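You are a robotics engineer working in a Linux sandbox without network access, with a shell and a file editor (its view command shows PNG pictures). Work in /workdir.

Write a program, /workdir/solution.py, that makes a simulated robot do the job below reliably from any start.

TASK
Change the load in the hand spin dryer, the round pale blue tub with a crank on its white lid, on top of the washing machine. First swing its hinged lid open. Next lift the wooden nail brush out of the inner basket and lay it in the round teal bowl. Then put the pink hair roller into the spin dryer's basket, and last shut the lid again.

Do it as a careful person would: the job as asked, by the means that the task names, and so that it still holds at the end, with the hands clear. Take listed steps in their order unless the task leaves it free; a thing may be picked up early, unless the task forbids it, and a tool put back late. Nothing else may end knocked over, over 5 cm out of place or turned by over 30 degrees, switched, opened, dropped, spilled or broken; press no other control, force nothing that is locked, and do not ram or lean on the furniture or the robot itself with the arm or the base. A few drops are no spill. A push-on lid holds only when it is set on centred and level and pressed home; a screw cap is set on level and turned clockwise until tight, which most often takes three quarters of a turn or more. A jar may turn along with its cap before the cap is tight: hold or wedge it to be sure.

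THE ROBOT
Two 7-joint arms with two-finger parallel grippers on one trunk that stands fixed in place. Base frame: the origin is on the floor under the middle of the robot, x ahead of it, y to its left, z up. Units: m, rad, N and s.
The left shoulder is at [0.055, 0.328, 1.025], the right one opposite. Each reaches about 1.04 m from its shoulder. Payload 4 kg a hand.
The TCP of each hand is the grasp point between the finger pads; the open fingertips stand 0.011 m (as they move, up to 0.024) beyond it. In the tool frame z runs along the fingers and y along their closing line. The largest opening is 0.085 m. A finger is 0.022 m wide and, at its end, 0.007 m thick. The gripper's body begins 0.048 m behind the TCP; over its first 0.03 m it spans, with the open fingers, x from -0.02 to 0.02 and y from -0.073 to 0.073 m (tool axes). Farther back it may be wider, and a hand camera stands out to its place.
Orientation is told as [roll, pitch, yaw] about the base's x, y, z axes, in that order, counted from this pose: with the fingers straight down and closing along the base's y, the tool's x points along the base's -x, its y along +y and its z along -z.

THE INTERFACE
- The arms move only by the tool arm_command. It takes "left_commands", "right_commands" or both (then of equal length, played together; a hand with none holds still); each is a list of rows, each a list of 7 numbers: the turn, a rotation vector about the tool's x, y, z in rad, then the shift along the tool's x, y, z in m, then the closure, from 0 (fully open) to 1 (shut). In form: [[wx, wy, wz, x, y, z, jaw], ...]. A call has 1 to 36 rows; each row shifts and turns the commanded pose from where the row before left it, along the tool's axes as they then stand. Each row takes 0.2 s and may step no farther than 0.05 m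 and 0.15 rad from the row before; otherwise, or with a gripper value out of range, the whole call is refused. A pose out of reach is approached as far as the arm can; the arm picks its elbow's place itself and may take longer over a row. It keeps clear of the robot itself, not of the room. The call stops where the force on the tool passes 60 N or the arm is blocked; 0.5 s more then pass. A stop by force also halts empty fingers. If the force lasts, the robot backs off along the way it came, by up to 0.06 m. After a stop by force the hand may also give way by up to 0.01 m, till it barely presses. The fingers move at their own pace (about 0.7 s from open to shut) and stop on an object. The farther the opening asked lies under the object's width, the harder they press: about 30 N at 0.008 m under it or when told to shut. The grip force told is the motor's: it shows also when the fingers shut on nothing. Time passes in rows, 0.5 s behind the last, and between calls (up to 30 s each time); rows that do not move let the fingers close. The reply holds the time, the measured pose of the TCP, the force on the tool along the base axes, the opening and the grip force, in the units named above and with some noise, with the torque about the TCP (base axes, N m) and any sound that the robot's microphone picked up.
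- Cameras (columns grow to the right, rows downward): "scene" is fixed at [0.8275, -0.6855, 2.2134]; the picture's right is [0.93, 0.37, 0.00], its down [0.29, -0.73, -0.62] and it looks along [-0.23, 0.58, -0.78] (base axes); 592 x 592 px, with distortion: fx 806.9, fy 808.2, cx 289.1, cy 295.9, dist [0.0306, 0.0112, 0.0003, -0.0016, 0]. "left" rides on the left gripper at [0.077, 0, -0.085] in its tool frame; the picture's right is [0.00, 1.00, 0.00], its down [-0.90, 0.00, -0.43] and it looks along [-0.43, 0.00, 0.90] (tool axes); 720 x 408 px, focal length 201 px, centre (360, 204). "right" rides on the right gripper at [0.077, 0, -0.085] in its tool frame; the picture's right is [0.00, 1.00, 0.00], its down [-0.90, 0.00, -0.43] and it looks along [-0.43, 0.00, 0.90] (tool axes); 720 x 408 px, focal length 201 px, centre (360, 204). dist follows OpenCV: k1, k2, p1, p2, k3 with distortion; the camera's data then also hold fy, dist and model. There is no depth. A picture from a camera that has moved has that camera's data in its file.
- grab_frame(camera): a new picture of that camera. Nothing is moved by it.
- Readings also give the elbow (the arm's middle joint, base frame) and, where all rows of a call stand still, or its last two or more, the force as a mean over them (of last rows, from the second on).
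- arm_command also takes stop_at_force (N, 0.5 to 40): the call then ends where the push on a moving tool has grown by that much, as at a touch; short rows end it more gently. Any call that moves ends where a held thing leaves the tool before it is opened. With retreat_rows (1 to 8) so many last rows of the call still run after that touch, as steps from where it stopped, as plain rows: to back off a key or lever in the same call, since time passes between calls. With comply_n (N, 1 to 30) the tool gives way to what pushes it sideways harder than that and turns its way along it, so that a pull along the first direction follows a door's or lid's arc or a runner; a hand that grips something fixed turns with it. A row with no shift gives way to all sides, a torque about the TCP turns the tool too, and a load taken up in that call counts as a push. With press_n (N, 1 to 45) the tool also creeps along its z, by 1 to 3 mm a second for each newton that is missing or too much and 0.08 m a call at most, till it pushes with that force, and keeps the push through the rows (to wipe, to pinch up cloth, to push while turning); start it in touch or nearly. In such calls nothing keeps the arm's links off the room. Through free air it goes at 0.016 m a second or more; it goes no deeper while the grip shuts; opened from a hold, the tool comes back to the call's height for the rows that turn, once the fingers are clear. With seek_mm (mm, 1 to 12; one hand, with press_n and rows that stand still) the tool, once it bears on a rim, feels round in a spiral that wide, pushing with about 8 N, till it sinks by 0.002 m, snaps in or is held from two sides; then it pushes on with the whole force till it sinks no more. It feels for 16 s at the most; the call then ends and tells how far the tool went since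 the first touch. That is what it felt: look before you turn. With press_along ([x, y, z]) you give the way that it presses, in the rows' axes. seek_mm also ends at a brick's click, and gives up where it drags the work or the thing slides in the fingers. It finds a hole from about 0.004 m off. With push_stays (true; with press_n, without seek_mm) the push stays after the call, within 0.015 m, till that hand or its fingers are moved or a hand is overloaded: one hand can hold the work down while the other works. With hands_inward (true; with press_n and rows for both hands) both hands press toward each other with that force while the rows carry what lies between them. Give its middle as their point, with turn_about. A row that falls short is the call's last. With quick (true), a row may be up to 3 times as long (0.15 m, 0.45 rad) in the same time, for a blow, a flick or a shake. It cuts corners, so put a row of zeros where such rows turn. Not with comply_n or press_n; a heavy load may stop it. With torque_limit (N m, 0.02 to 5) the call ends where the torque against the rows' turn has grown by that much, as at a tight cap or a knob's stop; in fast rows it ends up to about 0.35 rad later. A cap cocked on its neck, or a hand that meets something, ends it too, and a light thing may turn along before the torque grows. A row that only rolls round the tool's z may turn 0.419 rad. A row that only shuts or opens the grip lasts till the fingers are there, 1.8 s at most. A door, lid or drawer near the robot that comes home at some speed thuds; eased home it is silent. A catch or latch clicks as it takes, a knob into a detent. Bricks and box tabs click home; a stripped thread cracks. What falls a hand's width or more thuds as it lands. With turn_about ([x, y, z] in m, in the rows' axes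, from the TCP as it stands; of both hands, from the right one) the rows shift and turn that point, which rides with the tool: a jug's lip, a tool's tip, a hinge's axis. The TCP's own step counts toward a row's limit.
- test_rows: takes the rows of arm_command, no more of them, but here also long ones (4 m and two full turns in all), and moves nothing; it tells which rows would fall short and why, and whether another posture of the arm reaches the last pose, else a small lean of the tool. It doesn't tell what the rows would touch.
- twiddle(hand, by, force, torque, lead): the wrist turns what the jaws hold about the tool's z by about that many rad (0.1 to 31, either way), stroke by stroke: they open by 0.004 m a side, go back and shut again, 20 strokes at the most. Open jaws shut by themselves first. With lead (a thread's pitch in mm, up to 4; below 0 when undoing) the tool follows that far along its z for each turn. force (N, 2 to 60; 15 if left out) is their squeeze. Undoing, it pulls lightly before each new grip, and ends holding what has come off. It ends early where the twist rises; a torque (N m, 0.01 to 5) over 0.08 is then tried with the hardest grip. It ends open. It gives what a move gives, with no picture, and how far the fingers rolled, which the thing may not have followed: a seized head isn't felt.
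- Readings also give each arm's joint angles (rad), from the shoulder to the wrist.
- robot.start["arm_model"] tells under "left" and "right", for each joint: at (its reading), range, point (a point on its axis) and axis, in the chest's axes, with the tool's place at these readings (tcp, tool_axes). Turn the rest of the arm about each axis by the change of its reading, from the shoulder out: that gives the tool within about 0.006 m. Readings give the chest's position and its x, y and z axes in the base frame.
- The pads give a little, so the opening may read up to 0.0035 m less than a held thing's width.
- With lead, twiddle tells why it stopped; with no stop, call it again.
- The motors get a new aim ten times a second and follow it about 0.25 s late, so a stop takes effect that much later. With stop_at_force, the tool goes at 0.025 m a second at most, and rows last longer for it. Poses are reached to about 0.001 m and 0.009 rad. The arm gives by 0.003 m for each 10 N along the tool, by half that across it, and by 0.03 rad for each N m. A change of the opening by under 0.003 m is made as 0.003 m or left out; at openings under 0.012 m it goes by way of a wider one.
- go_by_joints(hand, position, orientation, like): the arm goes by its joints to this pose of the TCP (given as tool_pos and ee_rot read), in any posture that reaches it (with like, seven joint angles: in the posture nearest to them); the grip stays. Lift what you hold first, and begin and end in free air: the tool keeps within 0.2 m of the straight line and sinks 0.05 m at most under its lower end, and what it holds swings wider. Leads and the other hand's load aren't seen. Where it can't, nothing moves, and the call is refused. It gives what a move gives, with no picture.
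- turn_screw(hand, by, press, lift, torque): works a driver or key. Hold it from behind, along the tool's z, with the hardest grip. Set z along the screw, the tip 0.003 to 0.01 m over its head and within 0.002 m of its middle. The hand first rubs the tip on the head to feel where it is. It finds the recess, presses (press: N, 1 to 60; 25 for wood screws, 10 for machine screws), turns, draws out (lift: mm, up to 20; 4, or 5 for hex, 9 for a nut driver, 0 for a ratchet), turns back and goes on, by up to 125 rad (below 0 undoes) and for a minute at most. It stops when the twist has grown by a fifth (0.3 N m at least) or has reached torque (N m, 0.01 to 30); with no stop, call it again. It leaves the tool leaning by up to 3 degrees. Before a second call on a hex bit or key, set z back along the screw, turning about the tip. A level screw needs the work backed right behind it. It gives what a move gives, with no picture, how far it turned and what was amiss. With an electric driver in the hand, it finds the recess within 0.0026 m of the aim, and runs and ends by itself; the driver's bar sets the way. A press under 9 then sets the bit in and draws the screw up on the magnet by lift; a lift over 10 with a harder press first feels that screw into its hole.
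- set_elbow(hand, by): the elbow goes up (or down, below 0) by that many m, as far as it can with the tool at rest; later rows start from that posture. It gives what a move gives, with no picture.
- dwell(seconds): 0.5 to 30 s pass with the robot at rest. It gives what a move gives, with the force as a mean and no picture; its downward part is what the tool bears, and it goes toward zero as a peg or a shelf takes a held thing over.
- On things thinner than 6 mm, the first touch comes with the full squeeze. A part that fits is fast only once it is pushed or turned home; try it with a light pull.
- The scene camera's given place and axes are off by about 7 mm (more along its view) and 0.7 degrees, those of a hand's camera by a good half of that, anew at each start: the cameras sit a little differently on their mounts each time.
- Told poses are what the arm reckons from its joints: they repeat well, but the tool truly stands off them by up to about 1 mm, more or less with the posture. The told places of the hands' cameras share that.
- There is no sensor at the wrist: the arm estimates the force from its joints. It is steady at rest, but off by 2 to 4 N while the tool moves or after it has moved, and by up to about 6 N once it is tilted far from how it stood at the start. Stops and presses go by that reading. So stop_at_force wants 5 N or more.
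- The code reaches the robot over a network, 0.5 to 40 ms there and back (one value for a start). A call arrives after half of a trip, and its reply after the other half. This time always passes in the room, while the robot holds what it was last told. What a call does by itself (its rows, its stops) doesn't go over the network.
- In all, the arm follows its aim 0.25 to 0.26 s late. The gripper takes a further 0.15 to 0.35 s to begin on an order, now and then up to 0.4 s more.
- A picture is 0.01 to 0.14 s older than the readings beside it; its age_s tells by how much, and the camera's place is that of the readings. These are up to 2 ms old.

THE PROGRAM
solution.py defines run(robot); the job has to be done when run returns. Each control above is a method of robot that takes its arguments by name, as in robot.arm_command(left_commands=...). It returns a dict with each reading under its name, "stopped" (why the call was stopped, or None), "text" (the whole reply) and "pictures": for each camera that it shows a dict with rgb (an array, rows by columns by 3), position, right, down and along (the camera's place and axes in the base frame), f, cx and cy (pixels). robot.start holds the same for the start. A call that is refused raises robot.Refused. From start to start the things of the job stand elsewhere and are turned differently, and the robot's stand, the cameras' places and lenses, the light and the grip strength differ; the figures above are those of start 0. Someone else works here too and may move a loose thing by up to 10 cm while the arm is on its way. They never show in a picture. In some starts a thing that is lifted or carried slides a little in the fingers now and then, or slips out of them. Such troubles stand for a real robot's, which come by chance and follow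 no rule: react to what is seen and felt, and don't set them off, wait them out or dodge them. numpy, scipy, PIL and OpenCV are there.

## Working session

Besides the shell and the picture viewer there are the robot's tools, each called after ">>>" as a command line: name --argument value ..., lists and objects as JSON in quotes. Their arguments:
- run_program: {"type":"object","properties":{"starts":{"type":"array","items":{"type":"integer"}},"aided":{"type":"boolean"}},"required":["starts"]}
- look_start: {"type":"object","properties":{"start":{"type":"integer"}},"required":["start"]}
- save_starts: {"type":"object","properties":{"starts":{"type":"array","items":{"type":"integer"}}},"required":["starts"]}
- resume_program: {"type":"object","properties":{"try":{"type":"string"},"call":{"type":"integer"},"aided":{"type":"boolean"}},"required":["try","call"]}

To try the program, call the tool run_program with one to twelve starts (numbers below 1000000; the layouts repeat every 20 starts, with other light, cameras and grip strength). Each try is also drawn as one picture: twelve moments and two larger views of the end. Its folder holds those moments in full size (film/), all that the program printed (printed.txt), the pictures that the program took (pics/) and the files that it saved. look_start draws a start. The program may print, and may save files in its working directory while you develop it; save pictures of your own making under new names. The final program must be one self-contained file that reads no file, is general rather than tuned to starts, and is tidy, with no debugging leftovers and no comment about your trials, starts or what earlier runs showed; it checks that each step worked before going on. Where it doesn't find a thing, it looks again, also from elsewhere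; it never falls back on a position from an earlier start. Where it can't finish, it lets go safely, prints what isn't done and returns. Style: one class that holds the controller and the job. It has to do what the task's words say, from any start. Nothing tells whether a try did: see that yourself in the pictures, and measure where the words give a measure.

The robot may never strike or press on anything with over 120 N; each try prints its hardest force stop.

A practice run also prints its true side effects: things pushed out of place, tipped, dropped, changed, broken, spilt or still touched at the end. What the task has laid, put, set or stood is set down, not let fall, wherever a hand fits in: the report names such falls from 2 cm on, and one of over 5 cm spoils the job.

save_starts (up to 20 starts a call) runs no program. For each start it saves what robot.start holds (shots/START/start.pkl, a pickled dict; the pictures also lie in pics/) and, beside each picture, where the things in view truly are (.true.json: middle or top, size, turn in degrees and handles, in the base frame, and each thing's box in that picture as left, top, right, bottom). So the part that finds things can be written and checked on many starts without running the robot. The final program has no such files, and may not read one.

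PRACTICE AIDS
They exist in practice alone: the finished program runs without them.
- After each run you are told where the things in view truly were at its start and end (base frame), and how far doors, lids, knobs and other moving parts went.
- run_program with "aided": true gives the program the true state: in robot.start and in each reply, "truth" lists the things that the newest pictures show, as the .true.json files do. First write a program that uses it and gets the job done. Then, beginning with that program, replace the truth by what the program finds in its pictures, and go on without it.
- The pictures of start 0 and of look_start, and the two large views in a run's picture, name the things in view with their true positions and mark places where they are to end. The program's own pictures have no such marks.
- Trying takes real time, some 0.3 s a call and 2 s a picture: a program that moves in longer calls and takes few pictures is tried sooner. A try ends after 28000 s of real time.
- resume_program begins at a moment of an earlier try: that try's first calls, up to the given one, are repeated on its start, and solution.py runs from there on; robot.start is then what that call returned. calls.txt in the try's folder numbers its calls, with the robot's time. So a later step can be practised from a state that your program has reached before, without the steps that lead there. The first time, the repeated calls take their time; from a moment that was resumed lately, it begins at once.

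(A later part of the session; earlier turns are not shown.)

```bash
cd /workdir && cat dev/p_motion.py
```

```text
class SpinDryerJob:
    """Controller and job. A pose is (position, axes); a step that fails raises RuntimeError."""

    def __init__(self, robot):
        self.robot = robot
        self.reading = robot.start
        self.shoulders = {hand: np.add(robot.start["chest position"], model["point"][1])
                          for hand, model in robot.start["arm_model"].items()}
        self.hand = "left"
        self.opening = FULL_OPENING
        self.mount_error = np.zeros(6)
        self.scene_error = np.zeros(3)
        self.dryer = None
        self.dryer_home = None
        self.bowl = None
        self.clutter = None
        self.loads = {}
        self.held = None
        self.picked_at = None
        self.last_aim = None
        self.slipped = False
        self.slid = False

    # ---------------------------------------------------------------- the arm

    def pose_of(self, hand):
        axes = Rotation.from_euler("xyz", self.reading[hand + "_ee_rot"]).as_matrix()
        return np.array(self.reading[hand + "_tool_pos"]), axes @ FINGERS_DOWN

    @property
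    def pose(self):
        return self.pose_of(self.hand)

    @property
    def width(self):
        return self.reading[self.hand + "_grip_width"]

    @property
    def joints(self):
        return np.array(self.reading[self.hand + "_joint angles"])

    @property
    def shoulder(self):
        return self.shoulders[self.hand]

    @property
    def worktop(self):
        return WORKTOP_HEIGHT if self.dryer is None else self.dryer[2]

    @property
    def front(self):
        """Axes that face the work: the robot's own, unless the dryer stands out to the arm's side."""
        side = np.sign(self.shoulder[1])
        outward = 0 if self.dryer is None else side * bearing(self.dryer[:3] - self.shoulder)
        return turn(UP, side * max(outward, 0))

    def from_dryer(self, points):
        """How far points lie behind, to the left of and above the middle of the dryer's foot."""
        return (points - self.dryer[:3]) @ turn(UP, self.dryer[3])

    def by_dryer(self, offsets):
        return self.dryer[:3] + offsets @ turn(UP, -self.dryer[3])

    def play(self, steps, **options):
        """Send rows at the present opening; tells whether they ran to their end."""
        closure = float(np.clip(1 - self.opening / FULL_OPENING, 0, 1))
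        rows = [[*map(float, step), closure] for step in steps]
        for first in range(0, len(rows), 36):
            command = {self.hand + "_commands": rows[first:first + 36]}
            self.reading = self.robot.arm_command(**command, **options)
            if self.held is not None and not self.holds():
                self.slipped = True
                raise RuntimeError(f"the {self.held[0]} slipped out of the fingers")
            if self.reading["stopped"]:
                return False
        return True

    def holds(self):
        """Whether something keeps the jaws apart. A grip whose force has faded may still hold."""
        return self.width > self.opening + 0.004

    def set_jaws(self, opening):
        self.opening = min(opening, FULL_OPENING)
        self.play(np.zeros((1, 6)))

    def path(self, waypoints, step):
        """Close-set poses from the present one through the waypoints, all within reach."""
        places, axes = [[part] for part in self.pose]
        for place, aim in waypoints:
            swing = Rotation.from_matrix(aim @ axes[-1].T).as_rotvec()
            count = int(max(length(place - places[-1]) / step, length(swing) / 0.1)) + 1
            parts = np.arange(1, count + 1) / count
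            places += list(places[-1] + parts[:, None] * (place - places[-1]))
            axes += list(turn(swing, parts) @ axes[-1])
        places = np.array(places[1:])
        return places, self.leaned_into_reach(places, np.array(axes[1:]))

    def move(self, waypoints, step=0.025, **options):
        """Go straight through the waypoints; tells whether nothing stopped the hand."""
        place, axes = self.pose
        steps = []
        for next_place, next_axes in zip(*self.path(waypoints, step)):
            swing = Rotation.from_matrix(axes.T @ next_axes).as_rotvec()
            swing *= 0.145 / max(length(swing), 0.145)
            steps.append([*swing, *(next_place - place) @ axes])
            place, axes = next_place, axes @ turn(swing, 1.0)
        return self.play(steps, **options)

    def shift(self, by, **options):
        place, axes = self.pose
        return self.move([(place + by, axes)], **options)

    def travel(self, place, axes, within=0.01):
        """Go to a pose through free air, by the lowest way that keeps clear of everything."""
        self.mind_posture(place, axes)
        here, now = self.pose
        ways = [[(place, axes)]]
        for back, height in itertools.product((0, 0.1, 0.2), (0, 0.14, 0.19, 0.23, 0.27, 0.32)):
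            level = max(self.worktop + height, min(here[2], place[2]))
            over = [np.array([*p[:2], max(p[2], level)]) for p in (here, place)]
            middle = (over[0] + over[1]) / 2 - back * self.front @ AHEAD
            half_turned = Rotation.from_matrix([now, axes]).mean().as_matrix()
            ways.append([(over[0], now), (middle, half_turned), (over[1], axes), (place, axes)])
        ends = np.array([here, place])
        at_ends = self.clearance(ends, self.leaned_into_reach(ends, np.array([now, axes])))

        def shortfall(way):
            places, turned = self.path(way, 0.012)
            wanted = np.min(at_ends - 0.004 + 0.3 * length((places[:, None] - ends)[..., :2]), 1)
            tight = np.minimum(wanted, 0.03) - self.clearance(places, turned)
            return max(0, tight.max(), WRIST_NEAR - self.wrist_distance(places, turned).min())

        way = min(ways, key=shortfall)
        if shortfall(way) > 0.02:
            raise RuntimeError("there is no clear way for the hand")
        if not self.move(way):
            raise RuntimeError("the hand was stopped on its way")
        if length(self.pose[0] - place) > within:
            # An arm that is in its own way comes free by the joints, once the hand is high up.
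            if self.shift(max(self.worktop + 0.4 - self.pose[0][2], 0) * UP, stop_at_force=BUMP):
                self.take_posture(0.9)
            raise RuntimeError("the hand did not get where it was sent")

    def mind_posture(self, place, axes):
        """Get the arm into a posture that suits a pose about to be taken.

        Rows that lead past a straight wrist wind its joints up to their stops, so the wrist is
        bent over to the other side by the joints, high up in free air.
        """
        joints, bend = self.joints, self.wrist_bend(place, axes)
        wound_up = abs(joints[:5:2]).max() > (110 if self.held is None else 150) * DEG
        if abs(bend) > 20 * DEG and (joints[5] * bend < 0 or wound_up):
            self.travel(*self.raised_pose(0), within=0.15)
            self.take_posture(0.9 if bend > 0 else -0.5)
        sideways = np.cross(UP, self.arm_to_wrist(*self.pose))
        if abs((self.reading[self.hand + "_elbow"] - self.shoulder) @ sideways) > 0.12 * length(sideways):
            with contextlib.suppress(self.robot.Refused):
                self.reading = self.robot.set_elbow(hand=self.hand, by=0.3)

    def raised_pose(self, bend):
        """The pose with the upper arm nearly upright, the forearm level and the wrist bent."""
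        heading = bearing(self.front @ AHEAD) - 35 * DEG * np.sign(self.shoulder[1])
        wrist = self.shoulder + turn(UP, heading) @ (UPPER_ARM * turn(ACROSS, 0.2) @ UP + FOREARM * AHEAD)
        axes = attitude(heading, np.pi / 2 - bend)
        return wrist + HAND_LENGTH * axes[:, 2], axes

    def resting_pose(self):
        side = np.sign(self.shoulder[1])
        return (self.shoulder + self.front @ [0.42, -0.1 * side, 0.2],
                self.front @ attitude(-10 * DEG * side, 35 * DEG))

    def take_posture(self, bend):
        """Go by the joints to a raised pose, with none of them wound up."""
        place, axes = self.raised_pose(bend)
        orientation = Rotation.from_matrix(axes @ FINGERS_DOWN).as_euler("xyz")
        plain = [-float(bearing(axes[:, 2])), 0.2, 0, np.pi / 2 - 0.2, 0, bend, 0]
        for posture in ({"like": plain}, {}):
            with contextlib.suppress(self.robot.Refused):
                self.reading = self.robot.go_by_joints(hand=self.hand, position=place.tolist(),
                                                       orientation=orientation.tolist(), **posture)
                return
        self.move([(place, axes)])

    # ------------------------------------------------------ reach and clearance

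    def arm_to_wrist(self, places, axes):
        return places - HAND_LENGTH * axes[..., 2] - self.shoulder

    def wrist_distance(self, places, axes):
        return length(self.arm_to_wrist(places, axes))

    def wrist_bend(self, places, axes):
        """How far the hand hangs below the line of the forearm, with the elbow up."""
        arm = self.arm_to_wrist(places, axes)
        span, level = length(arm), length(arm[..., :2])
        fold = np.arccos(np.clip((span ** 2 + FOREARM ** 2 - UPPER_ARM ** 2) / (2 * span * FOREARM), -1, 1))
        outward = np.sum(arm[..., :2] * axes[..., :2, 2], -1) / level
        return np.arctan2(arm[..., 2], level) - fold - np.arctan2(axes[..., 2, 2], outward)

    def strain(self, places, axes):
        """Cost of working downward with a nearly straight wrist."""
        return 3 * np.maximum(40 * DEG - self.wrist_bend(places, axes), 0)

    def leaned_into_reach(self, places, axes):
        """The axes, tipped toward the shoulder as little as the arm's length demands."""
        span = length(places - self.shoulder)
        outward = (places - self.shoulder) / span[..., None]
        allowed = (span ** 2 + HAND_LENGTH ** 2 - WRIST_FAR ** 2) / (2 * span * HAND_LENGTH)
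        actual = np.sum(outward * axes[..., 2], -1)
        excess = np.arccos(np.clip(actual, -1, 1)) - np.arccos(np.clip(allowed, -1, 1))
        about = np.cross(axes[..., 2], outward)
        return turn(about, np.maximum(excess, 0) / (length(about) + 1e-9)) @ axes

    def reachable(self, places, axes):
        distance = self.wrist_distance(places, axes)
        return (distance > WRIST_NEAR + 0.02) & (distance < WRIST_FAR + 1e-6)

    def gap_to_back(self, points):
        """Behind the dryer's middle, only the lid's sweep and the ways to known things count as free."""
        behind, aside, above = np.moveaxis(self.from_dryer(points), -1, 0)
        things = [self.bowl, *(place for place, _ in self.loads.values())]
        lanes = [np.minimum(x + 0.08 - behind, 0.1 - abs(aside - y))
                 for x, y, _ in (self.from_dryer(thing) for thing in things if thing is not None)]
        inside = np.max([LID_RADIUS + 0.03 - abs(aside), *lanes], 0)
        return distance_to_block(0.02 - behind, np.minimum(inside, HINGE_HEIGHT + TAB_END - above))

    def free_space(self, points, without=None):
        """Distance of points from everything known to stand about, but for one load.

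        Floors count as a little lower than they are, since the fingertips have to go close to them.
        """
        from_idle = points - self.pose_of("right" if self.hand == "left" else "left")[0]
        gaps = [points[..., 2] - self.worktop + 0.01,
                distance_to_block(length(from_idle[..., :2]) - 0.09, -0.02 - from_idle[..., 2])]
        if self.dryer is not None:
            gaps.append(distance_to_vessel(points, self.dryer[:3], TUB_PROFILE))
            hinge, axes = lid_frame(self.dryer)
            out, along, above = np.moveaxis((points - hinge) @ axes, -1, 0)
            radius = np.hypot(out - HINGE_BACK, along)
            thick = np.maximum(-above, above - TAB_TOP)
            gaps.append(distance_to_block(radius - LID_RADIUS, thick))
            gaps.append(distance_to_block(np.maximum(TAB_ROOT - out, out - TAB_END),
                                          abs(along) - TAB_WIDTH / 2, thick))
            gaps.append(distance_to_block(radius - 0.075, abs(above - 0.035) - 0.03))
            gaps.append(self.gap_to_back(points))
        if self.bowl is not None:
            gaps.append(distance_to_vessel(points, self.bowl, BOWL_PROFILE))
        if self.clutter is not None:
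            above = points[..., 2] - self.worktop - CLUTTER_HEIGHT
            beside = np.zeros(above.shape)
            beside[above < 0.05] = self.clutter.query(points[above < 0.05][:, :2])[0] - 0.004
            gaps.append(distance_to_block(beside, above))
        for kind, (place, axes) in self.loads.items():
            if kind != without:
                beyond = abs((points - place) @ axes) - SIZE[kind] / 2
                gaps.append(distance_to_block(*np.moveaxis(beyond, -1, 0)))
        return np.min(gaps, 0)

    def held_balls(self):
        """The load in the hand as balls in the tool frame."""
        if self.held is None:
            return np.zeros((0, 4))
        kind, place, axes = self.held
        reach, radius = SIZE[kind][0] / 2 - 0.008, SIZE[kind][1] / 2 + 0.005
        return np.array([(*place + t * axes[:, 0], radius) for t in np.linspace(-reach, reach, 7)])

    def clearance(self, places, axes, opening=None, without=None):
        """Least gap of the hand at each pose; with an opening given, of the bare hand."""
        if opening is None:
            balls = np.vstack([hand_balls(self.width), self.held_balls()])
        else:
            balls = hand_balls(opening)
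        points = places[:, None] + balls[:, :3] @ axes.transpose(0, 2, 1)
        return (self.free_space(points, without) - balls[:, 3]).min(1)

    def descent_clearance(self, places, axes, opening, kind):
        """Least gap on the way straight down to each pose, or -1 where it is out of reach."""
        gaps = np.where(self.reachable(places, axes), 1.0, -1.0)
        for height in (0, 0.015, 0.04, 0.08, 0.13):
            live = gaps > -SQUEEZE
            if live.any():
                raised = places[live] + height * UP
                leaned = self.leaned_into_reach(raised, axes[live])
                gaps[live] = np.minimum(gaps[live], self.clearance(raised, leaned, opening, kind))
        return gaps

    def floor_under(self, place):
        if length(place[:2] - self.dryer[:2]) < BASKET_RADIUS:
            return self.worktop + BASKET_FLOOR
        if self.bowl is not None and length(place[:2] - self.bowl[:2]) < BOWL_RADIUS - 0.01:
            return self.worktop + BOWL_FLOOR
        return self.worktop

    def look_at(self, target, distance, tilt, heading):
        """Picture of a point from the free pose nearest to the wished one; no tilt is straight down."""
        farther, steeper, aside = combinations(np.arange(0, 0.17, 0.04), np.arange(-40, 41, 8) * DEG,
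                                               np.arange(-60, 61, 15) * DEG)
        sight = attitude(heading + aside, tilt + steeper)[..., 2]
        axes = attitude(heading + aside, tilt + steeper + CAMERA_SQUINT)
        places = target - (distance + farther)[:, None] * sight - axes @ CAMERA_AT
        bend = self.wrist_bend(places, axes)
        askew = abs(heading + aside - bearing(self.arm_to_wrist(places, axes)))
        cost = 4 * farther + abs(steeper) + 0.5 * abs(aside) + 0.35 * (bend * self.joints[5] < 0)
        cost += 3 * np.maximum(25 * DEG - abs(bend), 0) + 2 * np.maximum(askew - 50 * DEG, 0)
        return self.snap_from_best(places, axes, cost)

    def look_down_on(self, target, height, earlier=()):
        """Picture of the patch about a point, unhidden and from another side than the earlier views."""
        steps = np.arange(-0.2, 0.21, 0.04)
        x, y, higher, lean, aside = combinations(steps, steps, (0, 0.08), np.arange(5, 66, 10) * DEG,
                                                 np.arange(-60, 61, 30) * DEG)
        eyes, heading = target + np.column_stack([x, y, height + higher]), bearing(target - self.shoulder)
        axes = attitude(heading + aside, lean)
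        places = eyes - axes @ CAMERA_AT
        best_sight = attitude(heading + aside, lean - CAMERA_SQUINT + 10 * DEG)[..., 2]
        cost = 4 * length((target - eyes) / length(target - eyes)[:, None] - best_sight) ** 2
        cost += 2 * np.hypot(x, y) + 4 * higher + 0.3 * abs(aside)
        cost += self.strain(places, axes) + 20 * ~self.reachable(places, axes)
        cost += sum(40 * np.maximum(0.11 - length((eyes - view["eye"])[:, :2]), 0) for view in earlier)
        few, patch = np.argsort(cost)[:900], target + 0.03 * ring(6)
        lines = patch + np.linspace(0.05, 0.9, 30)[:, None, None, None] * (eyes[few, None] - patch)
        hidden = (self.free_space(lines).min(0) < 0.002).mean(1)
        return self.snap_from_best(places[few], axes[few], cost[few] + 4 * hidden)

    def snap_from_best(self, places, axes, cost):
        if self.held is None and self.opening < FULL_OPENING:
            self.set_jaws(FULL_OPENING)
        cramped = 200 * np.maximum(0.035 - self.clearance(places, axes), 0)
        best = np.argmin(cost + cramped + 20 * ~self.reachable(places, axes))
        self.travel(places[best], axes[best], within=0.1)
        return self.snap()
```

```bash
cd /workdir && cat dev/p_job.py
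```

```text
    # ---------------------------------------------------------------- the lid

    def at_lid(self, angle, on_lid, on_tool, lean, aside=0.0):
        """Pose that puts a point of the tool on a point of the lid, opened by an angle."""
        hinge, lid = lid_frame(np.array([*self.dryer[:4], angle]))
        axes = attitude(self.dryer[3] + aside, lean)
        return hinge + lid @ on_lid - axes @ on_tool, axes

    def under_tab(self, angle, aside):
        """Pose with the shut fingertips bearing the tab from below."""
        lean = np.interp(angle, [0, 80 * DEG], [75 * DEG, UPWARD])
        aside *= np.interp(angle, [20 * DEG, 70 * DEG], [1, 0])
        return self.at_lid(angle, [TAB_END - 0.012, 0, TAB_BOTTOM],
                           [HALF_FINGER, 0, tip_depth(0)], lean, aside)

    def round_tab(self, angle, lean):
        """Pose with the ends of the pads on the tab's two sides."""
        return self.at_lid(angle, [TAB_END - 0.007, 0, (TAB_BOTTOM + TAB_TOP) / 2],
                           [0, 0, tip_depth(TAB_WIDTH) - 0.009], lean)

    @staticmethod
    def drawn_back(pose, by):
        place, axes = pose
        return place - by * axes[:, 2], axes

    @staticmethod
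    def arc(start, end):
        return np.linspace(start, end, int(abs(end - start) / (2.5 * DEG)) + 2)

    def reach_for_tab(self):
        """Bring the open hand up to the tab, from above unless the lid is well open; gives its lean."""
        angle = self.dryer[4]
        lean, run_up = (UPWARD, 0.14) if angle > 60 * DEG else (35 * DEG, 0.06)
        while lean < 70 * DEG and not self.reachable(*self.round_tab(angle + 4 * DEG, lean)):
            lean += 5 * DEG
        grip = self.round_tab(angle, lean)
        self.set_jaws(TAB_WIDTH + 0.022)
        self.travel(*self.drawn_back(grip, run_up))
        self.watch("spin dryer", grip[0], self.dryer_moved)
        self.move([self.drawn_back(grip, 0.05)])
        return lean

    def pinch_tab(self, lean):
        """Close in on the tab and take it by its sides; tells whether it is held."""
        if not self.move([self.round_tab(self.dryer[4], lean)], 0.005, stop_at_force=TOUCH):
            return False
        self.set_jaws(TAB_WIDTH - 0.005)
        return abs(self.width - TAB_WIDTH) < 0.004

    def way_into_reach(self):
        """How far the shut dryer must come forward for the hand to get into it, if it has the room."""
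        excess = length((self.dryer[:3] - self.shoulder)[:2]) - BASKET_REACH
        if excess < MOVED or self.dryer[4] > SHUT:
            return 0
        self.find_bowl()
        self.find_load(ROLLER)
        ways = np.linspace(0, excess, 20)
        fender = (TUB_RADIUS + 0.015) * ring(72)[21:52] + 0.04 * UP
        gaps = self.free_space(self.by_dryer(fender - ways[:, None, None] * AHEAD)).min(1)
        return ways[np.minimum.accumulate(gaps) > 0.005].max(initial=0)

    def slide_dryer(self, way):
        """Slide the shut dryer straight back by its tab, or forward for a way below zero."""
        by = turn(UP, self.dryer[3]) @ [way, 0, 0]
        if self.pinch_tab(self.reach_for_tab()) and self.shift(by, step=0.004, stop_at_force=2 * BUMP):
            self.dryer = self.dryer + [*by, 0, 0]
        self.set_jaws(TAB_WIDTH + 0.022)
        self.move([self.drawn_back(self.pose, 0.07)])

    def open_lid(self):
        """Push the lid up by its tab. The tub stands loose, so a rigid grip would drag it."""
        self.find_dryer()
        way = self.way_into_reach()
        if way > MOVED:
            if self.dryer_home is None:
                self.dryer_home = self.dryer[:3]
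            self.slide_dryer(-way)
            return False
        goal = next((angle for angle in np.arange(91, 76, -1) * DEG
                     if self.reachable(*self.round_tab(angle + 4 * DEG, UPWARD))), 76 * DEG)
        if self.dryer[4] > goal - 5 * DEG:
            self.loads[BRUSH] = self.dryer[:3] + (BASKET_FLOOR + 0.02) * UP, np.eye(3)
            return True
        start = (self.dryer[4] if self.dryer[4] > SHUT else 0) - 3 * DEG
        inward = np.sign(self.from_dryer(self.shoulder)[1] + 0.05 * np.sign(self.shoulder[1]))
        for aside in np.arange(0, 46, 9) * DEG * inward:
            place, axes = self.under_tab(start, aside)
            before = place - 0.04 * turn(UP, self.dryer[3] + aside) @ AHEAD
            if self.reachable(before, axes):
                break
        self.set_jaws(0)
        self.travel(before, axes)
        self.watch("spin dryer", place, self.dryer_moved)
        if not self.move([(place, axes)], 0.004, stop_at_force=TOUCH):
            self.move([(before, axes)])
            raise RuntimeError("the fingers did not get under the tab")
        if self.move([self.under_tab(a, aside) for a in self.arc(start, max(start, goal - 15 * DEG))]):
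            self.move([self.under_tab(a, aside) for a in self.arc(goal - 15 * DEG, goal)], stop_at_force=BUMP)
        self.move([self.drawn_back(self.pose, 0.14)])
        self.dryer[4] = goal
        return False

    def stroke_lid(self, goal, lean):
        """Pinch the tab, swing the lid down to an angle and let go; tells whether it was held."""
        held = self.pinch_tab(lean)
        if held:
            # Bearing down a little keeps the loose tub from being lifted and drawn along.
            offset = self.pose[0] - self.round_tab(self.dryer[4], lean)[0] - 0.0015 * UP

            def poses(angles):
                return [(place + offset, axes) for place, axes in (self.round_tab(a, lean) for a in angles)]

            held = self.move(poses(self.arc(self.dryer[4], max(goal, min(self.dryer[4], 6 * DEG)))))
            if held and goal == 0:
                self.move(poses([-2 * DEG]), 0.0013, stop_at_force=TOUCH)
            self.dryer[4] = goal
        self.set_jaws(TAB_WIDTH + 0.022)
        return held

    def shut_lid(self):
        """Bring the lid down by its tab, taking a new hold now and then to ease the strain."""
        self.find_dryer()
        if self.dryer[4] < SHUT:
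            if self.dryer_home is None or self.from_dryer(self.dryer_home)[0] < 2 * MOVED:
                return True
            self.slide_dryer(self.from_dryer(self.dryer_home)[0])
            return False
        lean = self.reach_for_tab()
        # The lid stays put only while it is well open, so its last stretch is a single stroke.
        for goal in np.linspace(self.dryer[4], 48 * DEG, 3)[1:] if lean == UPWARD else [0]:
            if not self.stroke_lid(goal, lean):
                break
        self.move([self.drawn_back(self.pose, 0.07)])
        return False

    # -------------------------------------------------------------- the loads

    def plan_set_down(self, held):
        """Best pose for setting a held load down in its vessel, and its cost."""
        kind, place_in_hand, axes_in_hand = held
        vessel = self.bowl if kind == BRUSH else self.dryer[:3]
        outward = bearing(vessel - self.shoulder)
        aside, lean, offset = combinations(np.arange(-75, 76, 15) * DEG, np.arange(-16, 65, 4) * DEG,
                                           (0,) if kind == BRUSH else (0, 0.015, 0.03, 0.045))
        axes = attitude(outward + aside, lean)
        own = axes @ axes_in_hand
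        tilt = wrap(np.arcsin(own[:, 2, 0].clip(-1, 1)), np.pi if kind == BRUSH else np.pi / 2)
        middles = vessel + offset[:, None] * (turn(UP, outward) @ AHEAD)
        middles[:, 2] = self.floor_under(vessel) + half_height(kind, own)
        places = middles - axes @ place_in_hand
        gaps = self.descent_clearance(places, axes, abs(axes_in_hand[1]) @ SIZE[kind] + 0.012, kind)
        wish = 0.1 * abs(aside) + 8 * tilt ** 2 + 3 * offset
        cost = wish + self.strain(places, axes) + self.tightness(gaps)
        best = np.argmin(cost)
        return (places[best], axes[best]), cost[best]

    @staticmethod
    def tightness(gaps):
        return (np.maximum(0.014 - gaps, 0) / 0.008) ** 2

    def grasp_choices(self, kind, span):
        """Tool poses that take a load from above across its width or length, with a cost for each."""
        middle, own = self.loads[kind]
        outward = bearing(middle - self.shoulder)
        if abs(own[2, 0]) > 0.8:
            aside, lean = combinations(np.arange(-90, 91, 15) * DEG, np.arange(0, 61, 4) * DEG)
            axes = attitude(outward + aside, lean)
            spot = middle + (SIZE[kind][0] / 2 - 0.03) * own[:, 0] * np.sign(own[2, 0])
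            return spot - 0.008 * axes[..., 2], axes, 0.15 * abs(aside) + 0.5 * abs(lean - 28 * DEG)
        endwise = span == SIZE[kind][0]
        heading = outward + wrap(bearing(own[:, 0]) + endwise * np.pi / 2 - outward, np.pi)
        lean, offset, cant, skew = combinations(
            np.arange(-16, 61, 4) * DEG, [0] if endwise else np.linspace(-0.36, 0.36, 9) * SIZE[kind][0],
            np.array([0, -10, 10, -20, 20]) * DEG, np.array([0] if endwise else [0, -20, 20]) * DEG)
        axes = turn(turn(UP, heading) @ AHEAD, cant) @ attitude(heading + skew, lean)
        spots = middle + (kind == BRUSH) * 0.006 * UP + np.outer(offset, own[:, 0])
        places = spots - (tip_depth(span) - 0.011) * axes[..., 2]
        fingertip = [HALF_FINGER, span / 2 + 0.015, tip_depth(span)]
        lift = np.maximum(self.floor_under(middle) + 0.004 + abs(axes[:, 2]) @ fingertip - places[:, 2], 0)
        cost = 0.5 * abs(lean - 15 * DEG) + 25 * abs(offset) + 4 * abs(cant) + 5 * abs(skew) + 150 * lift
        return places + np.outer(lift, UP), axes, cost + 2 * endwise

    def in_hand(self, kind, place, axes):
        """A load and its pose in the tool frame, once the pads have centred and squared it."""
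        middle, own = self.loads[kind]
        x, y, z = own[:, 0] @ axes
        squared = turn(UP, np.pi / 2) if abs(y) > 0.75 else turn(ACROSS, -np.arctan2(z, x))
        return kind, (middle - place) @ axes * [1, 0, 1], squared

    def plan_grasp(self, kind):
        """The grasp that suits both a load's place and its vessel, its jaw opening and its least gap."""
        lying_roller = kind == ROLLER and abs(self.loads[kind][1][2, 0]) < 0.3
        plans = [(np.inf, None, None, -SQUEEZE)]
        for span, (spare, penalty) in itertools.product(SIZE[kind][0 if lying_roller else 1:2],
                                                        ((0.026, 0), (0.014, 0.4))):
            places, axes, wish = self.grasp_choices(kind, span)
            opening = min(span + spare, FULL_OPENING)
            gaps = self.descent_clearance(places, axes, opening, kind)
            cost = wish + penalty + self.strain(places, axes) + self.tightness(gaps)
            for i in np.argsort(cost)[:12]:
                if gaps[i] > -SQUEEZE:
                    _, later = self.plan_set_down(self.in_hand(kind, places[i], axes[i]))
                    plans.append((cost[i] + 0.5 * later, (places[i], axes[i]), opening, gaps[i]))
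        return min(plans, key=lambda plan: plan[0])[1:]

    def slide(self, kind, by):
        """Put the shut fingertips on top of a load and slide it along its floor."""
        middle, own = self.loads[kind]
        aside, lean, roll, along, across = combinations(
            np.arange(-30, 31, 15) * DEG, np.arange(0, 45, 4) * DEG, np.arange(-90, 91, 45) * DEG,
            np.linspace(-0.4, 0.4, 5) * SIZE[kind][0], (-0.009, 0, 0.009))
        axes = attitude(bearing(middle - self.shoulder) + aside, lean) @ turn(UP, roll)
        offsets = np.column_stack([along, across]) @ turn(UP, -bearing(own[:, 0]))[:2]
        lowest = np.clip(-10 * axes[:, 2], -1, 1) * [HALF_FINGER, 0.007, tip_depth(0)]
        places = middle + half_height(kind, own) * UP + offsets - np.einsum("nij,nj->ni", axes, lowest)
        gaps = self.descent_clearance(places, axes, 0, kind) - ~self.reachable(places + by / 2, axes)
        best = np.argmin(self.tightness(gaps) + self.strain(places, axes) + 50 * length(offsets) + abs(roll))
        if gaps[best] < -SQUEEZE:
            raise RuntimeError(f"the hand cannot get at the {kind}")
        place, axes = places[best], axes[best]
        self.set_jaws(0)
        self.descend((place, axes), (0.06, 0.015), kind, lambda: False)
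        if not self.move([(place - 0.01 * UP, axes)], 0.0015, stop_at_force=TOUCH):
            self.shift(by, step=0.003, press_n=TOUCH, press_along=(-UP @ axes).tolist())
        self.rise()

    def way_into_the_open(self, kind):
        """The short level shift of a load that leaves the most room for the hand above it."""
        middle = self.loads[kind][0]
        over = middle + 0.08 * UP - 0.02 * turn(UP, bearing(middle - self.shoulder)) @ AHEAD
        shifts = 0.03 * ring(16)
        return shifts[np.argmax(self.free_space(over + shifts, kind))]

    def rise(self):
        """Go up till the fingers and their load are over the rim around them."""
        place = self.pose[0]
        outward = (place - self.dryer[:3]) * [1, 1, 0]
        beside_tub = length(outward) - TUB_RADIUS
        climb = self.worktop + (TUB_HEIGHT if beside_tub < 0 else BOWL_HEIGHT) + 0.065 - place[2]
        if climb > 0:
            # The tub widens upward, so a hand right beside it draws away as well.
            self.shift(climb * UP + 0.15 * outward * (0 < beside_tub < 0.03), step=0.012)

    def descend(self, pose, heights, name, moved):
        """Come down on a pose in stages, and look at each whether the thing aimed at has moved."""
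        place, axes = pose
        self.travel(place + heights[0] * UP, axes)
        for height in heights:
            if height < heights[0]:
                self.move([(place + height * UP, axes)], 0.005, stop_at_force=TOUCH)
            if length(self.pose[0] - place - height * UP) > 0.012:
                raise RuntimeError(f"the hand was stopped on its way down to the {name}")
            self.watch(name, place, moved)

    def pick_up(self, kind):
        grasp, opening, gap = self.plan_grasp(kind)
        # Where there is little room round the brush, sliding it out and squeezing in take turns.
        self.slid = grasp is None or (kind == BRUSH and gap < -0.003 and not self.slid)
        if self.slid:
            self.slide(kind, self.way_into_the_open(kind))
            raise RuntimeError(f"the {kind} had to be slid into the open")
        self.set_jaws(opening)
        self.descend(grasp, (0.07, 0.04, 0), kind, lambda: self.load_moved(kind))
        self.set_jaws(0.018)
        if not self.holds():
            raise RuntimeError(f"the fingers missed the {kind}")
        self.picked_at = self.pose
        self.held = self.in_hand(kind, *self.pose)
        del self.loads[kind]
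        self.rise()

    def set_down(self, kind):
        """Lower the held load into its vessel; tells whether it was felt to land."""
        pose, _ = self.plan_set_down(self.held)
        if kind == BRUSH:
            self.descend(pose, (0.10, 0.065, 0.025), "bowl", self.bowl_moved)
        else:
            self.descend(pose, (0.16, 0.10, 0.025), "spin dryer", self.dryer_moved)
        return self.lower_to_touch(pose)

    def lower_to_touch(self, pose):
        touched = not self.move([(pose[0] - 0.012 * UP, pose[1])], 0.0015, stop_at_force=TOUCH)
        self.let_go()
        return touched

    def let_go(self):
        if self.held is not None:
            place = self.pose[0]
            self.loads[self.held[0]] = np.array([*place[:2], self.floor_under(place) + 0.025]), np.eye(3)
            self.held = None
        self.set_jaws(self.width + 0.014)
        self.rise()

    def arrived(self, kind):
        """Whether a load lies in its vessel, as both were last seen."""
        middle = self.loads[kind][0]
        vessel, radius, rim = ((self.bowl, BOWL_RADIUS - 0.025, BOWL_HEIGHT) if kind == BRUSH else
                               (self.dryer, BASKET_RADIUS - 0.008, BASKET_HEIGHT - 0.04))
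        return length(middle[:2] - vessel[:2]) < radius and middle[2] < self.worktop + rim

    def transfer(self, kind):
        """Bring a load to its vessel from wherever it is, be that the hand."""
        if kind == BRUSH:
            self.find_bowl()
        elif self.held is not None:
            self.find_dryer()
        if self.held is None:
            self.find_load(kind)
            # A load that has only fallen into its vessel is taken up once more and laid down.
            if self.arrived(kind) and not self.slipped:
                return True
            self.slipped = False
            self.pick_up(kind)
        landed = self.set_down(kind)
        # Glare can hide a pale load; it then counts if it was felt to land inside its vessel.
        return self.arrived(kind) if self.measure_load(kind, self.loads.pop(kind)[0]) else landed

    # ---------------------------------------------------------------- the job

    def choose_hand(self):
        """Work with the arm that has the shorter way to the dryer and the bowl."""
        views = [self.develop(picture, name) for name, picture in self.robot.start["pictures"].items()]
        self.dryer, self.bowl = [next(iter(spot(*views)), None) for spot in (self.spot_dryer, self.spot_bowl)]
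        places = np.array([thing[:3] for thing in (self.dryer, self.bowl) if thing is not None])
        if len(places):
            ways = {hand: length(places - shoulder) for hand, shoulder in self.shoulders.items()}
            self.hand = min(ways, key=lambda hand: ways[hand].max() + 0.1 * ways[hand].sum())

    def withdraw(self):
        """Put back whatever is still in the hand and take the hand clear."""
        if self.held is not None and self.holds():
            self.descend(self.picked_at, (0.16, 0.025), "load's old place", lambda: False)
            self.lower_to_touch(self.picked_at)
        self.travel(*self.resting_pose())
        return True

    def persist(self, step):
        """Repeat a step till it sees its goal reached, starting over after any mishap."""
        for _ in range(12):
            try:
                if step():
                    return
            except RuntimeError as trouble:
                print(f"Trying again: {trouble}.")
                self.recover()
        raise RuntimeError("too many attempts have failed")

    def recover(self):
        """Get the hand up and free, keeping hold of a load that it still has."""
        if self.held is not None and self.holds():
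            self.rise()
        elif self.dryer is not None:
            self.let_go()

    def run(self):
        steps = [("open the lid", self.open_lid),
                 ("lay the nail brush in the bowl", lambda: self.transfer(BRUSH)),
                 ("put the hair roller into the basket", lambda: self.transfer(ROLLER)),
                 ("shut the lid", self.shut_lid)]
        try:
            self.choose_hand()
            self.take_posture(0.9)
            self.calibrate_camera()
            while steps:
                self.persist(steps[0][1])
                print(f"Done: {steps.pop(0)[0]}.")
        except (RuntimeError, LookupError, self.robot.Refused) as trouble:
            print(f"Giving up: {trouble}. Not done: {', '.join(name for name, _ in steps)}.")
        try:
            self.persist(self.withdraw)
        except (RuntimeError, self.robot.Refused) as trouble:
            print(f"The hand is not back at rest: {trouble}.")


def run(robot):
    SpinDryerJob(robot).run()
```

```bash
cd /workdir && cat dev/p_vision.py; cat dev/t42.py
```

```text
    # ----------------------------------------------------------------- seeing

    def develop(self, picture, camera):
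        """A picture with its colour cast taken out and the hand's own parts marked as not clear."""
        image = np.float32(picture["rgb"]) / 255
        greys = cv2.blur(image, (3, 3))[::3, ::3].reshape(-1, 3)
        greys = greys[(greys.max(1) < 0.97) & (greys.min(1) > 0.6 * greys.max(1))]
        greys = greys[greys.sum(1) >= np.percentile(greys.sum(1), 60)]
        white = np.median(greys / greys.mean(1, keepdims=True), 0)
        # Stretched highlights bring out white edges against a white ground.
        stretched = image + 0.5 * image ** 8
        image = np.minimum(image / white, 1 / white.max())
        view = {
            "eye": np.array(picture["position"]),
            "axes": np.array([picture["right"], picture["down"], picture["along"]]),
            "lens": np.array([[picture["f"], 0, picture["cx"] - 0.5],
                              [0, picture.get("fy", picture["f"]), picture["cy"] - 0.5], [0, 0, 1]]),
            "dist": np.array(picture.get("dist", np.zeros(5)), float),
            "blurred": {blur: cv2.GaussianBlur(image, (0, 0), blur) for blur in (FINE, COARSE)},
            "stretched": {blur: cv2.GaussianBlur(stretched, (0, 0), blur) for blur in (FINE, COARSE)},
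            "clear": np.ones(image.shape[:2], np.float32),
        }
        view["hsv"] = cv2.cvtColor(view["blurred"][FINE], cv2.COLOR_RGB2HSV)
        view["burnt"] = view["hsv"][..., 2] > 0.96 / white.max()
        if camera == "scene":
            view["eye"] += self.scene_error
        else:
            place, axes = view["tool"] = self.pose_of(camera)
            swing = turn(axes @ self.mount_error[3:], 1.0)
            view["eye"] = place + swing @ (view["eye"] - place) + axes @ self.mount_error[:3]
            view["axes"] = view["axes"] @ swing.T
            balls = np.vstack([hand_balls(self.reading[camera + "_grip_width"]), self.held_balls()])
            for ball in balls[(balls[:, 2] > -0.095) & (balls[:, 0] < 0.06)]:
                rim = place + axes @ ball[:3] + (ball[3] + 0.005) * ring(12) @ view["axes"]
                cv2.fillConvexPoly(view["clear"], np.int32(project(view, rim)), 0)
        return view

    def snap(self, camera=None):
        camera = camera or self.hand
        reply = self.robot.grab_frame(camera=camera)
        self.reading = {**self.reading, **reply}
        return self.develop(reply["pictures"][camera], camera)

    def places_in_range(self, pitch):
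        """Points on the worktop's level that either arm might work at."""
        points = level_grid([(0.15, -1.3), (1.1, 1.3)], self.worktop, pitch)
        span = np.min([length((points - shoulder)[:, :2]) for shoulder in self.shoulders.values()], 0)
        return points[(SEARCH_RANGE[0] < span) & (span < SEARCH_RANGE[1])]

    def calibrate_camera(self):
        """Measure how the hand camera sits: its place by the pads, its turn by swinging about it."""
        def by_pads(error):
            for blur, spread in ((COARSE, 0.004), (FINE, 0.001)):
                error, score = maximise(lambda errors: pad_likeness(views, errors, blur),
                                        error, [spread] * 3 + [0] * 3, 8)
            return error, score

        place, axes = self.resting_pose()
        self.travel(place + 0.16 * self.front @ AHEAD, axes)
        views = [self.snap()]
        error, _ = by_pads(np.zeros(6))
        place, axes = self.pose
        lens = CAMERA_AT + error[:3]
        for swing in ([0, -0.2, 0.45], [0, -0.2, -0.45]):
            turned = turn(np.array(swing), 1.0) @ axes
            self.move([(place + (axes - turned) @ lens, turned)])
            views.append(self.snap())
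        points = self.places_in_range(0.014)
        points = points[np.all([sample(view["clear"], project(view, points[None]))[0] for view in views], 0)]
        error, _ = maximise(lambda errors: view_agreement(views, points, errors),
                            by_pads(error)[0], [0] * 3 + [0.5 * DEG] * 3, 7)
        error, score = by_pads(error)
        if score > 0.4:
            self.mount_error = error

    def search(self, name, hint, spot, measure):
        """Measure a thing near a hint, or else wherever it is spotted from ever new places."""
        def guesses():
            if hint is not None:
                yield hint
            yield from spot(self.snap("scene"))
            self.travel(*self.resting_pose())
            for camera in (self.hand, "scene"):
                yield from spot(self.snap(camera))
            for x, y in itertools.product((0.58, 0.72), (0.35, 0.1, -0.15)):
                target = np.array([x, y * np.sign(self.shoulder[1]), self.worktop])
                yield from spot(self.look_down_on(target, 0.38))

        if not any(map(measure, itertools.chain(guesses(), guesses()))):
            raise LookupError(f"the {name} is nowhere to be seen")

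    def watch(self, name, aim, moved):
        """Break off an approach if a glimpse shows that the thing aimed at has moved.

        An aim that two measurements in a row agree on outweighs such half-hidden glimpses.
        """
        confirmed = self.last_aim is not None and length((aim - self.last_aim)[:2]) < MOVED / 2
        if not confirmed and moved():
            self.last_aim = aim
            raise RuntimeError(f"the {name} seems to have moved")

    def spot_dryer(self, *views):
        """Rough states at which the dryer shows, taken to face the robot: one or none."""
        feet = self.places_in_range(0.012)
        scores = sum(tub_likeness(view, feet) for view in views)
        foot = feet[np.argmax(scores)]
        yaw = bearing(foot - np.clip(foot, self.shoulders["right"], self.shoulders["left"]))
        lid = 0 if self.dryer is None else self.dryer[4]
        return [np.array([*foot, yaw, lid])] if scores.max() > 0.25 else []

    def measure_dryer(self, guess):
        """Fit the dryer to two close pictures, and to new ones if those were badly aimed."""
        self.dryer = guess
        for _ in range(3):
            hinge, lid = lid_frame(self.dryer)
            mouth = self.dryer[:3] + TUB_HEIGHT * UP
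            if self.held is not None:
                aims = (mouth, 0.24, 0), (mouth, 0.24, 20 * DEG)
            elif self.dryer[4] < 20 * DEG:
                aims = (mouth, 0.27, 15 * DEG), (hinge + TAB_ROOT * lid[:, 0], 0.2, 50 * DEG)
            else:
                aims = (hinge + 0.15 * lid[:, 0], 0.3, 70 * DEG), (mouth, 0.25, 35 * DEG)
            views = [self.look_at(*aim, self.dryer[3]) for aim in aims]
            state, score = max((fit_dryer(views, start) for start in [self.dryer, *self.spot_dryer(*views)]),
                               key=lambda fit: fit[1])
            if score < 0.39:
                return False
            change, self.dryer = state - self.dryer, state
            if length(change[:3]) < 0.04 and length(change[3:]) < 20 * DEG:
                break
        return True

    def find_dryer(self):
        self.search("spin dryer", self.dryer, self.spot_dryer, self.measure_dryer)

    def dryer_moved(self):
        view = self.snap()
        shift = drift(lambda states: dryer_likeness([view], states, COARSE), self.dryer, 0.004)
        self.dryer = self.dryer + shift
        return length(shift) > MOVED

    def spot_bowl(self, *views):
        """Rough foot points at which the bowl shows: one or none."""
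        feet = self.places_in_range(0.01)
        scores = sum(bowl_likeness(view, feet, 0.012) for view in views)
        return [feet[np.argmax(scores)]] if scores.max() > 0.45 else []

    def measure_bowl(self, guess):
        """Fit the bowl's rim from above, and line the scene camera up on it."""
        self.bowl = guess
        view = self.look_down_on(guess + BOWL_HEIGHT * UP, 0.24)
        for rough in self.spot_bowl(view):
            self.bowl, _ = fit_bowl(view, rough)
            in_scene, score = fit_bowl(self.snap("scene"), self.bowl)
            if score > 0.3:
                self.scene_error += self.bowl - in_scene
            return True
        return False

    def find_bowl(self):
        self.search("bowl", self.bowl, self.spot_bowl, self.measure_bowl)

    def bowl_moved(self):
        views = self.snap(), self.snap("scene")
        shift = drift(lambda feet: sum(bowl_likeness(view, feet, 0.004) for view in views), self.bowl, 0.003)
        self.bowl = self.bowl + shift
        return length(shift) > MOVED

    def load_patches(self, view, kind, near):
        """Patches of a load's colour and size about the dryer, as (place, pixels), nearest first."""
        found = []
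        for patch in colour_patches(view, kind):
            place = on_level(view, patch.mean(0), self.worktop + BASKET_FLOOR + 0.025)
            if length(place[:2] - self.dryer[:2]) > BASKET_RADIUS:
                place = on_level(view, patch.mean(0), self.worktop + 0.025)
            ray, offset = place - view["eye"], self.from_dryer(place)[:2]
            area = len(patch) * (ray @ view["axes"][2]) ** 3 / length(ray) / view["lens"][0, 0] ** 2
            if (np.all((ROUND_DRYER[0] < offset) & (offset < ROUND_DRYER[1]))
                    and (place - self.shoulder) @ self.front @ AHEAD > SEARCH_RANGE[0]
                    and 0.15 < area / np.prod(SIZE[kind][:2]) < 1.8
                    and all(length(place - other) > 0.08 for other, _ in found)):
                found.append((place, patch))
        return sorted(found, key=lambda pair: length(pair[0] - near))

    def measure_load(self, kind, guess):
        """Fit a load to pictures from two sides; tells whether one lies near the guess."""
        views, sightings = [], []
        while len(views) < (4 if sightings else 2):
            views.append(self.look_down_on(guess, 0.21, views))
            seen = self.load_patches(views[-1], kind, guess)
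            if not seen or length(seen[0][0] - guess) > 0.15:
                continue
            guess, patch = seen[0]
            for other in sightings:
                pair = other, (views[-1], patch)
                (middle, axes), misfit = fit_load(kind, pair, guess, self.floor_under(guess))
                if misfit < 0.8 * len(views) and middle[2] < self.floor_under(middle) + 0.09:
                    self.loads[kind] = self.at_rest(kind, middle, axes)
                    self.note_clutter([view for view, _ in pair])
                    return True
            sightings.append((views[-1], patch))
        return False

    def at_rest(self, kind, middle, axes):
        """A fitted pose, set level on the floor under it where it nearly is so."""
        upward = axes[:, np.argmax(abs(axes[2]))]
        about = np.cross(upward * np.sign(upward[2]), UP)
        level = turn(about, 1.0) @ axes
        height = self.floor_under(middle) + half_height(kind, level)
        if length(about) < 0.35 and abs(middle[2] - height) < (0.01 if kind == BRUSH else 0.016):
            return np.array([*middle[:2], height]), level
        return middle, axes

    def note_clutter(self, views):
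        """Mark where other coloured things stand on the worktop, by all the views that show the place."""
        points = self.by_dryer(level_grid(ROUND_DRYER, CLUTTER_HEIGHT - 0.003, 0.005))
        points = points[(length((points - self.dryer[:3])[:, :2]) > TUB_RADIUS + 0.02)
                        & (length((points - self.bowl)[:, :2]) > BOWL_RADIUS + 0.012)]
        shown, taken = [[sample(mask(view), project(view, points[None]))[0] > 0.5 for view in views]
                        for mask in (lambda view: view["clear"], clutter_mask)]
        points = points[np.any(shown, 0) & np.all(taken, 0, where=shown)]
        self.clutter = cKDTree(points[:, :2]) if len(points) else None

    def find_load(self, kind):
        hint = self.loads.pop(kind, [None])[0]
        near = self.dryer[:3] if hint is None else hint
        self.search(kind, hint, lambda view: [place for place, _ in self.load_patches(view, kind, near)[:2]],
                    lambda guess: self.measure_load(kind, guess))

    def load_moved(self, kind):
        view, (middle, axes) = self.snap(), self.loads[kind]
        shift = drift(lambda middles: load_likeness(view, kind, axes, middles), middle, 0.0025)
        self.loads[kind] = middle + shift, axes
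        return length(shift) > MOVED or load_likeness(view, kind, axes, (middle + shift)[None])[0] < 0.1

import os; os.environ['OMP_NUM_THREADS']='1'; os.environ['OPENBLAS_NUM_THREADS']='1'
exec(open('/workdir/dev/off.py').read())
import io,traceback,collections
ST=ld('shots/76/start.pkl')
class Mock:
    class Refused(Exception): pass
    def __init__(s): s.start=dict(ST); s.r={k:v for k,v in ST.items() if k!='pictures'}; s.bad=collections.OrderedDict()
    def who(s): return '/'.join(f.name for f in traceback.extract_stack() if hasattr(SpinDryerJob,f.name) and f.name not in('run','play','move','transfer','persist','snap_from_best','shift'))
    def put(s,p,a):
        j=s.job;h=j.hand; r=s.r
        r[h+'_tool_pos']=list(p); r[h+'_ee_rot']=list(Rotation.from_matrix(a@FINGERS_DOWN).as_euler('xyz')); r['stopped']=None
        r[h+'_joint angles']=[0,0,0,0,0,float(j.wrist_bend(p,a)),0]; r[h+'_elbow']=j.shoulder+0.4*UP
        return dict(r)
    def note(s,k,v):
        k=k+':'+s.who(); s.bad[k]=max(s.bad.get(k,0),round(v*1e3))
    def arm_command(s,**k):
        j=s.job; p,a=j.pose; P,A=[],[]
        for row in k[j.hand+'_commands']:
            assert length(np.array(row[3:6]))<=0.05 and length(np.array(row[:3]))<=0.15
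            p=p+a@row[3:6]; a=a@turn(np.array(row[:3]),1.0); P.append(p);A.append(a)
        P,A=np.array(P),np.array(A); d=j.wrist_distance(P,A)
        if len(P)>1:
            if d.min()<0.245: s.note('near',0.245-d.min())
            if d.max()>0.73: s.note('far',d.max()-0.73)
            if 'lid' not in s.who() or 'travel' in s.who():
                g=j.clearance(P,A,without=j.kind).min()
                if g<-0.008: s.note('hit',-g)
        s.r[j.hand+'_grip_width']=SIZE[j.kind][1] if j.opening==0.018 else 0.05 if j.opening==TAB_WIDTH-0.005 else j.opening
        return s.put(p,a)
    def go_by_joints(s,hand,position,orientation,**k): return s.put(np.array(position),Rotation.from_euler('xyz',orientation).as_matrix()@FINGERS_DOWN)
class Job(SpinDryerJob):
    kind=None
    def develop(s,*a): return None
    def snap(s,c=None): p,a=s.pose; return {'eye':p+a@CAMERA_AT}
    def spot_dryer(s,*v): return [s.T['d'].copy()]
    def spot_bowl(s,*v): return [s.T['b']]
    def calibrate_camera(s): p,a=s.resting_pose(); s.travel(p+0.16*s.front@AHEAD,a)
    def find_dryer(s):
        globals()['fit_dryer']=lambda v,g:(s.dryer.copy(),1); s.measure_dryer(s.dryer)
    def find_bowl(s): s.look_down_on(s.bowl+BOWL_HEIGHT*UP,0.24)
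    def find_load(s,k): s.kind=k; s.measure_load(k,s.T[k][0])
    def measure_load(s,k,g):
        s.loads.pop(k,None); v=s.look_down_on(g,0.21); s.look_down_on(g,0.21,[v]); s.loads[k]=(g,s.T[k][1]); s.clutter=s.T['c']; return True
    dryer_moved=bowl_moved=load_moved=lambda s,*a:False
def one(seed):
    R=np.random.default_rng(seed)
    while 1:
        side=R.choice([1,1,-1]); rot=R.choice([0,0,30,45,45,60]); yaw=(side*rot+R.uniform(-7,7))*DEG; front=R.uniform(0.22,0.38)
        gap=R.uniform(0.42,0.58) if rot==0 else R.uniform(0.26,0.5)
        off=np.array([front+gap,R.uniform(-0.25,0.1) if side>0 else R.uniform(0.05,0.4),0]); sh=np.array([0.055,0.328*side,0])
        if 0.58<length(off)<0.94: break
    z=R.uniform(0.84,0.86); foot=sh+turn(UP,yaw)@off+z*UP; W=lambda v:foot+np.array(v)@turn(UP,-yaw)
    C=level_grid([(0.15-front,-0.33),(0.26-front,-0.19)],0,0.005); tree=cKDTree(C)
    while 1:
        b=np.array([R.uniform(0.07,0.3)-front,R.uniform(-0.4,0.07),0]); r=np.array([R.uniform(0.03,0.3)-front,R.uniform(-0.44,0.1),0])
        if length(b)>0.23 and length(r)>0.15 and length(b-r)>0.10 and tree.query(b)[0]>0.075 and tree.query(r)[0]>0.035: break
    m=Mock(); j=m.job=Job(m)
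    j.T={'d':np.array([*foot,yaw,0]),'b':W(b),'c':cKDTree(W(C)[:,:2]),ROLLER:(W(r)+0.032*UP,turn(-ACROSS,np.pi/2))}
    class T(dict):
        def __missing__(t,k): return (j.dryer[:3]+0.057*UP,turn(UP,yaw))
    j.T=T(j.T); o=io.StringIO()
    with contextlib.redirect_stdout(o): j.run()
    msg=collections.Counter(l[:60] for l in o.getvalue().splitlines() if not l.startswith('Done'))
    return seed,j.hand,rot,off[:2].round(2),b[:2].round(2),r[:2].round(2),dict(msg),dict(m.bad)
if __name__=='__main__':
    from multiprocessing import Pool
    seeds=range(int(sys.argv[1]),int(sys.argv[2])) if len(sys.argv)==3 else map(int,sys.argv[1].split(','))
    n=0
    for r in Pool(2).imap(one,seeds):
        n+=1
        if r[-1] or r[-2]: print(*r,flush=True)
    print(n,'cases')
```

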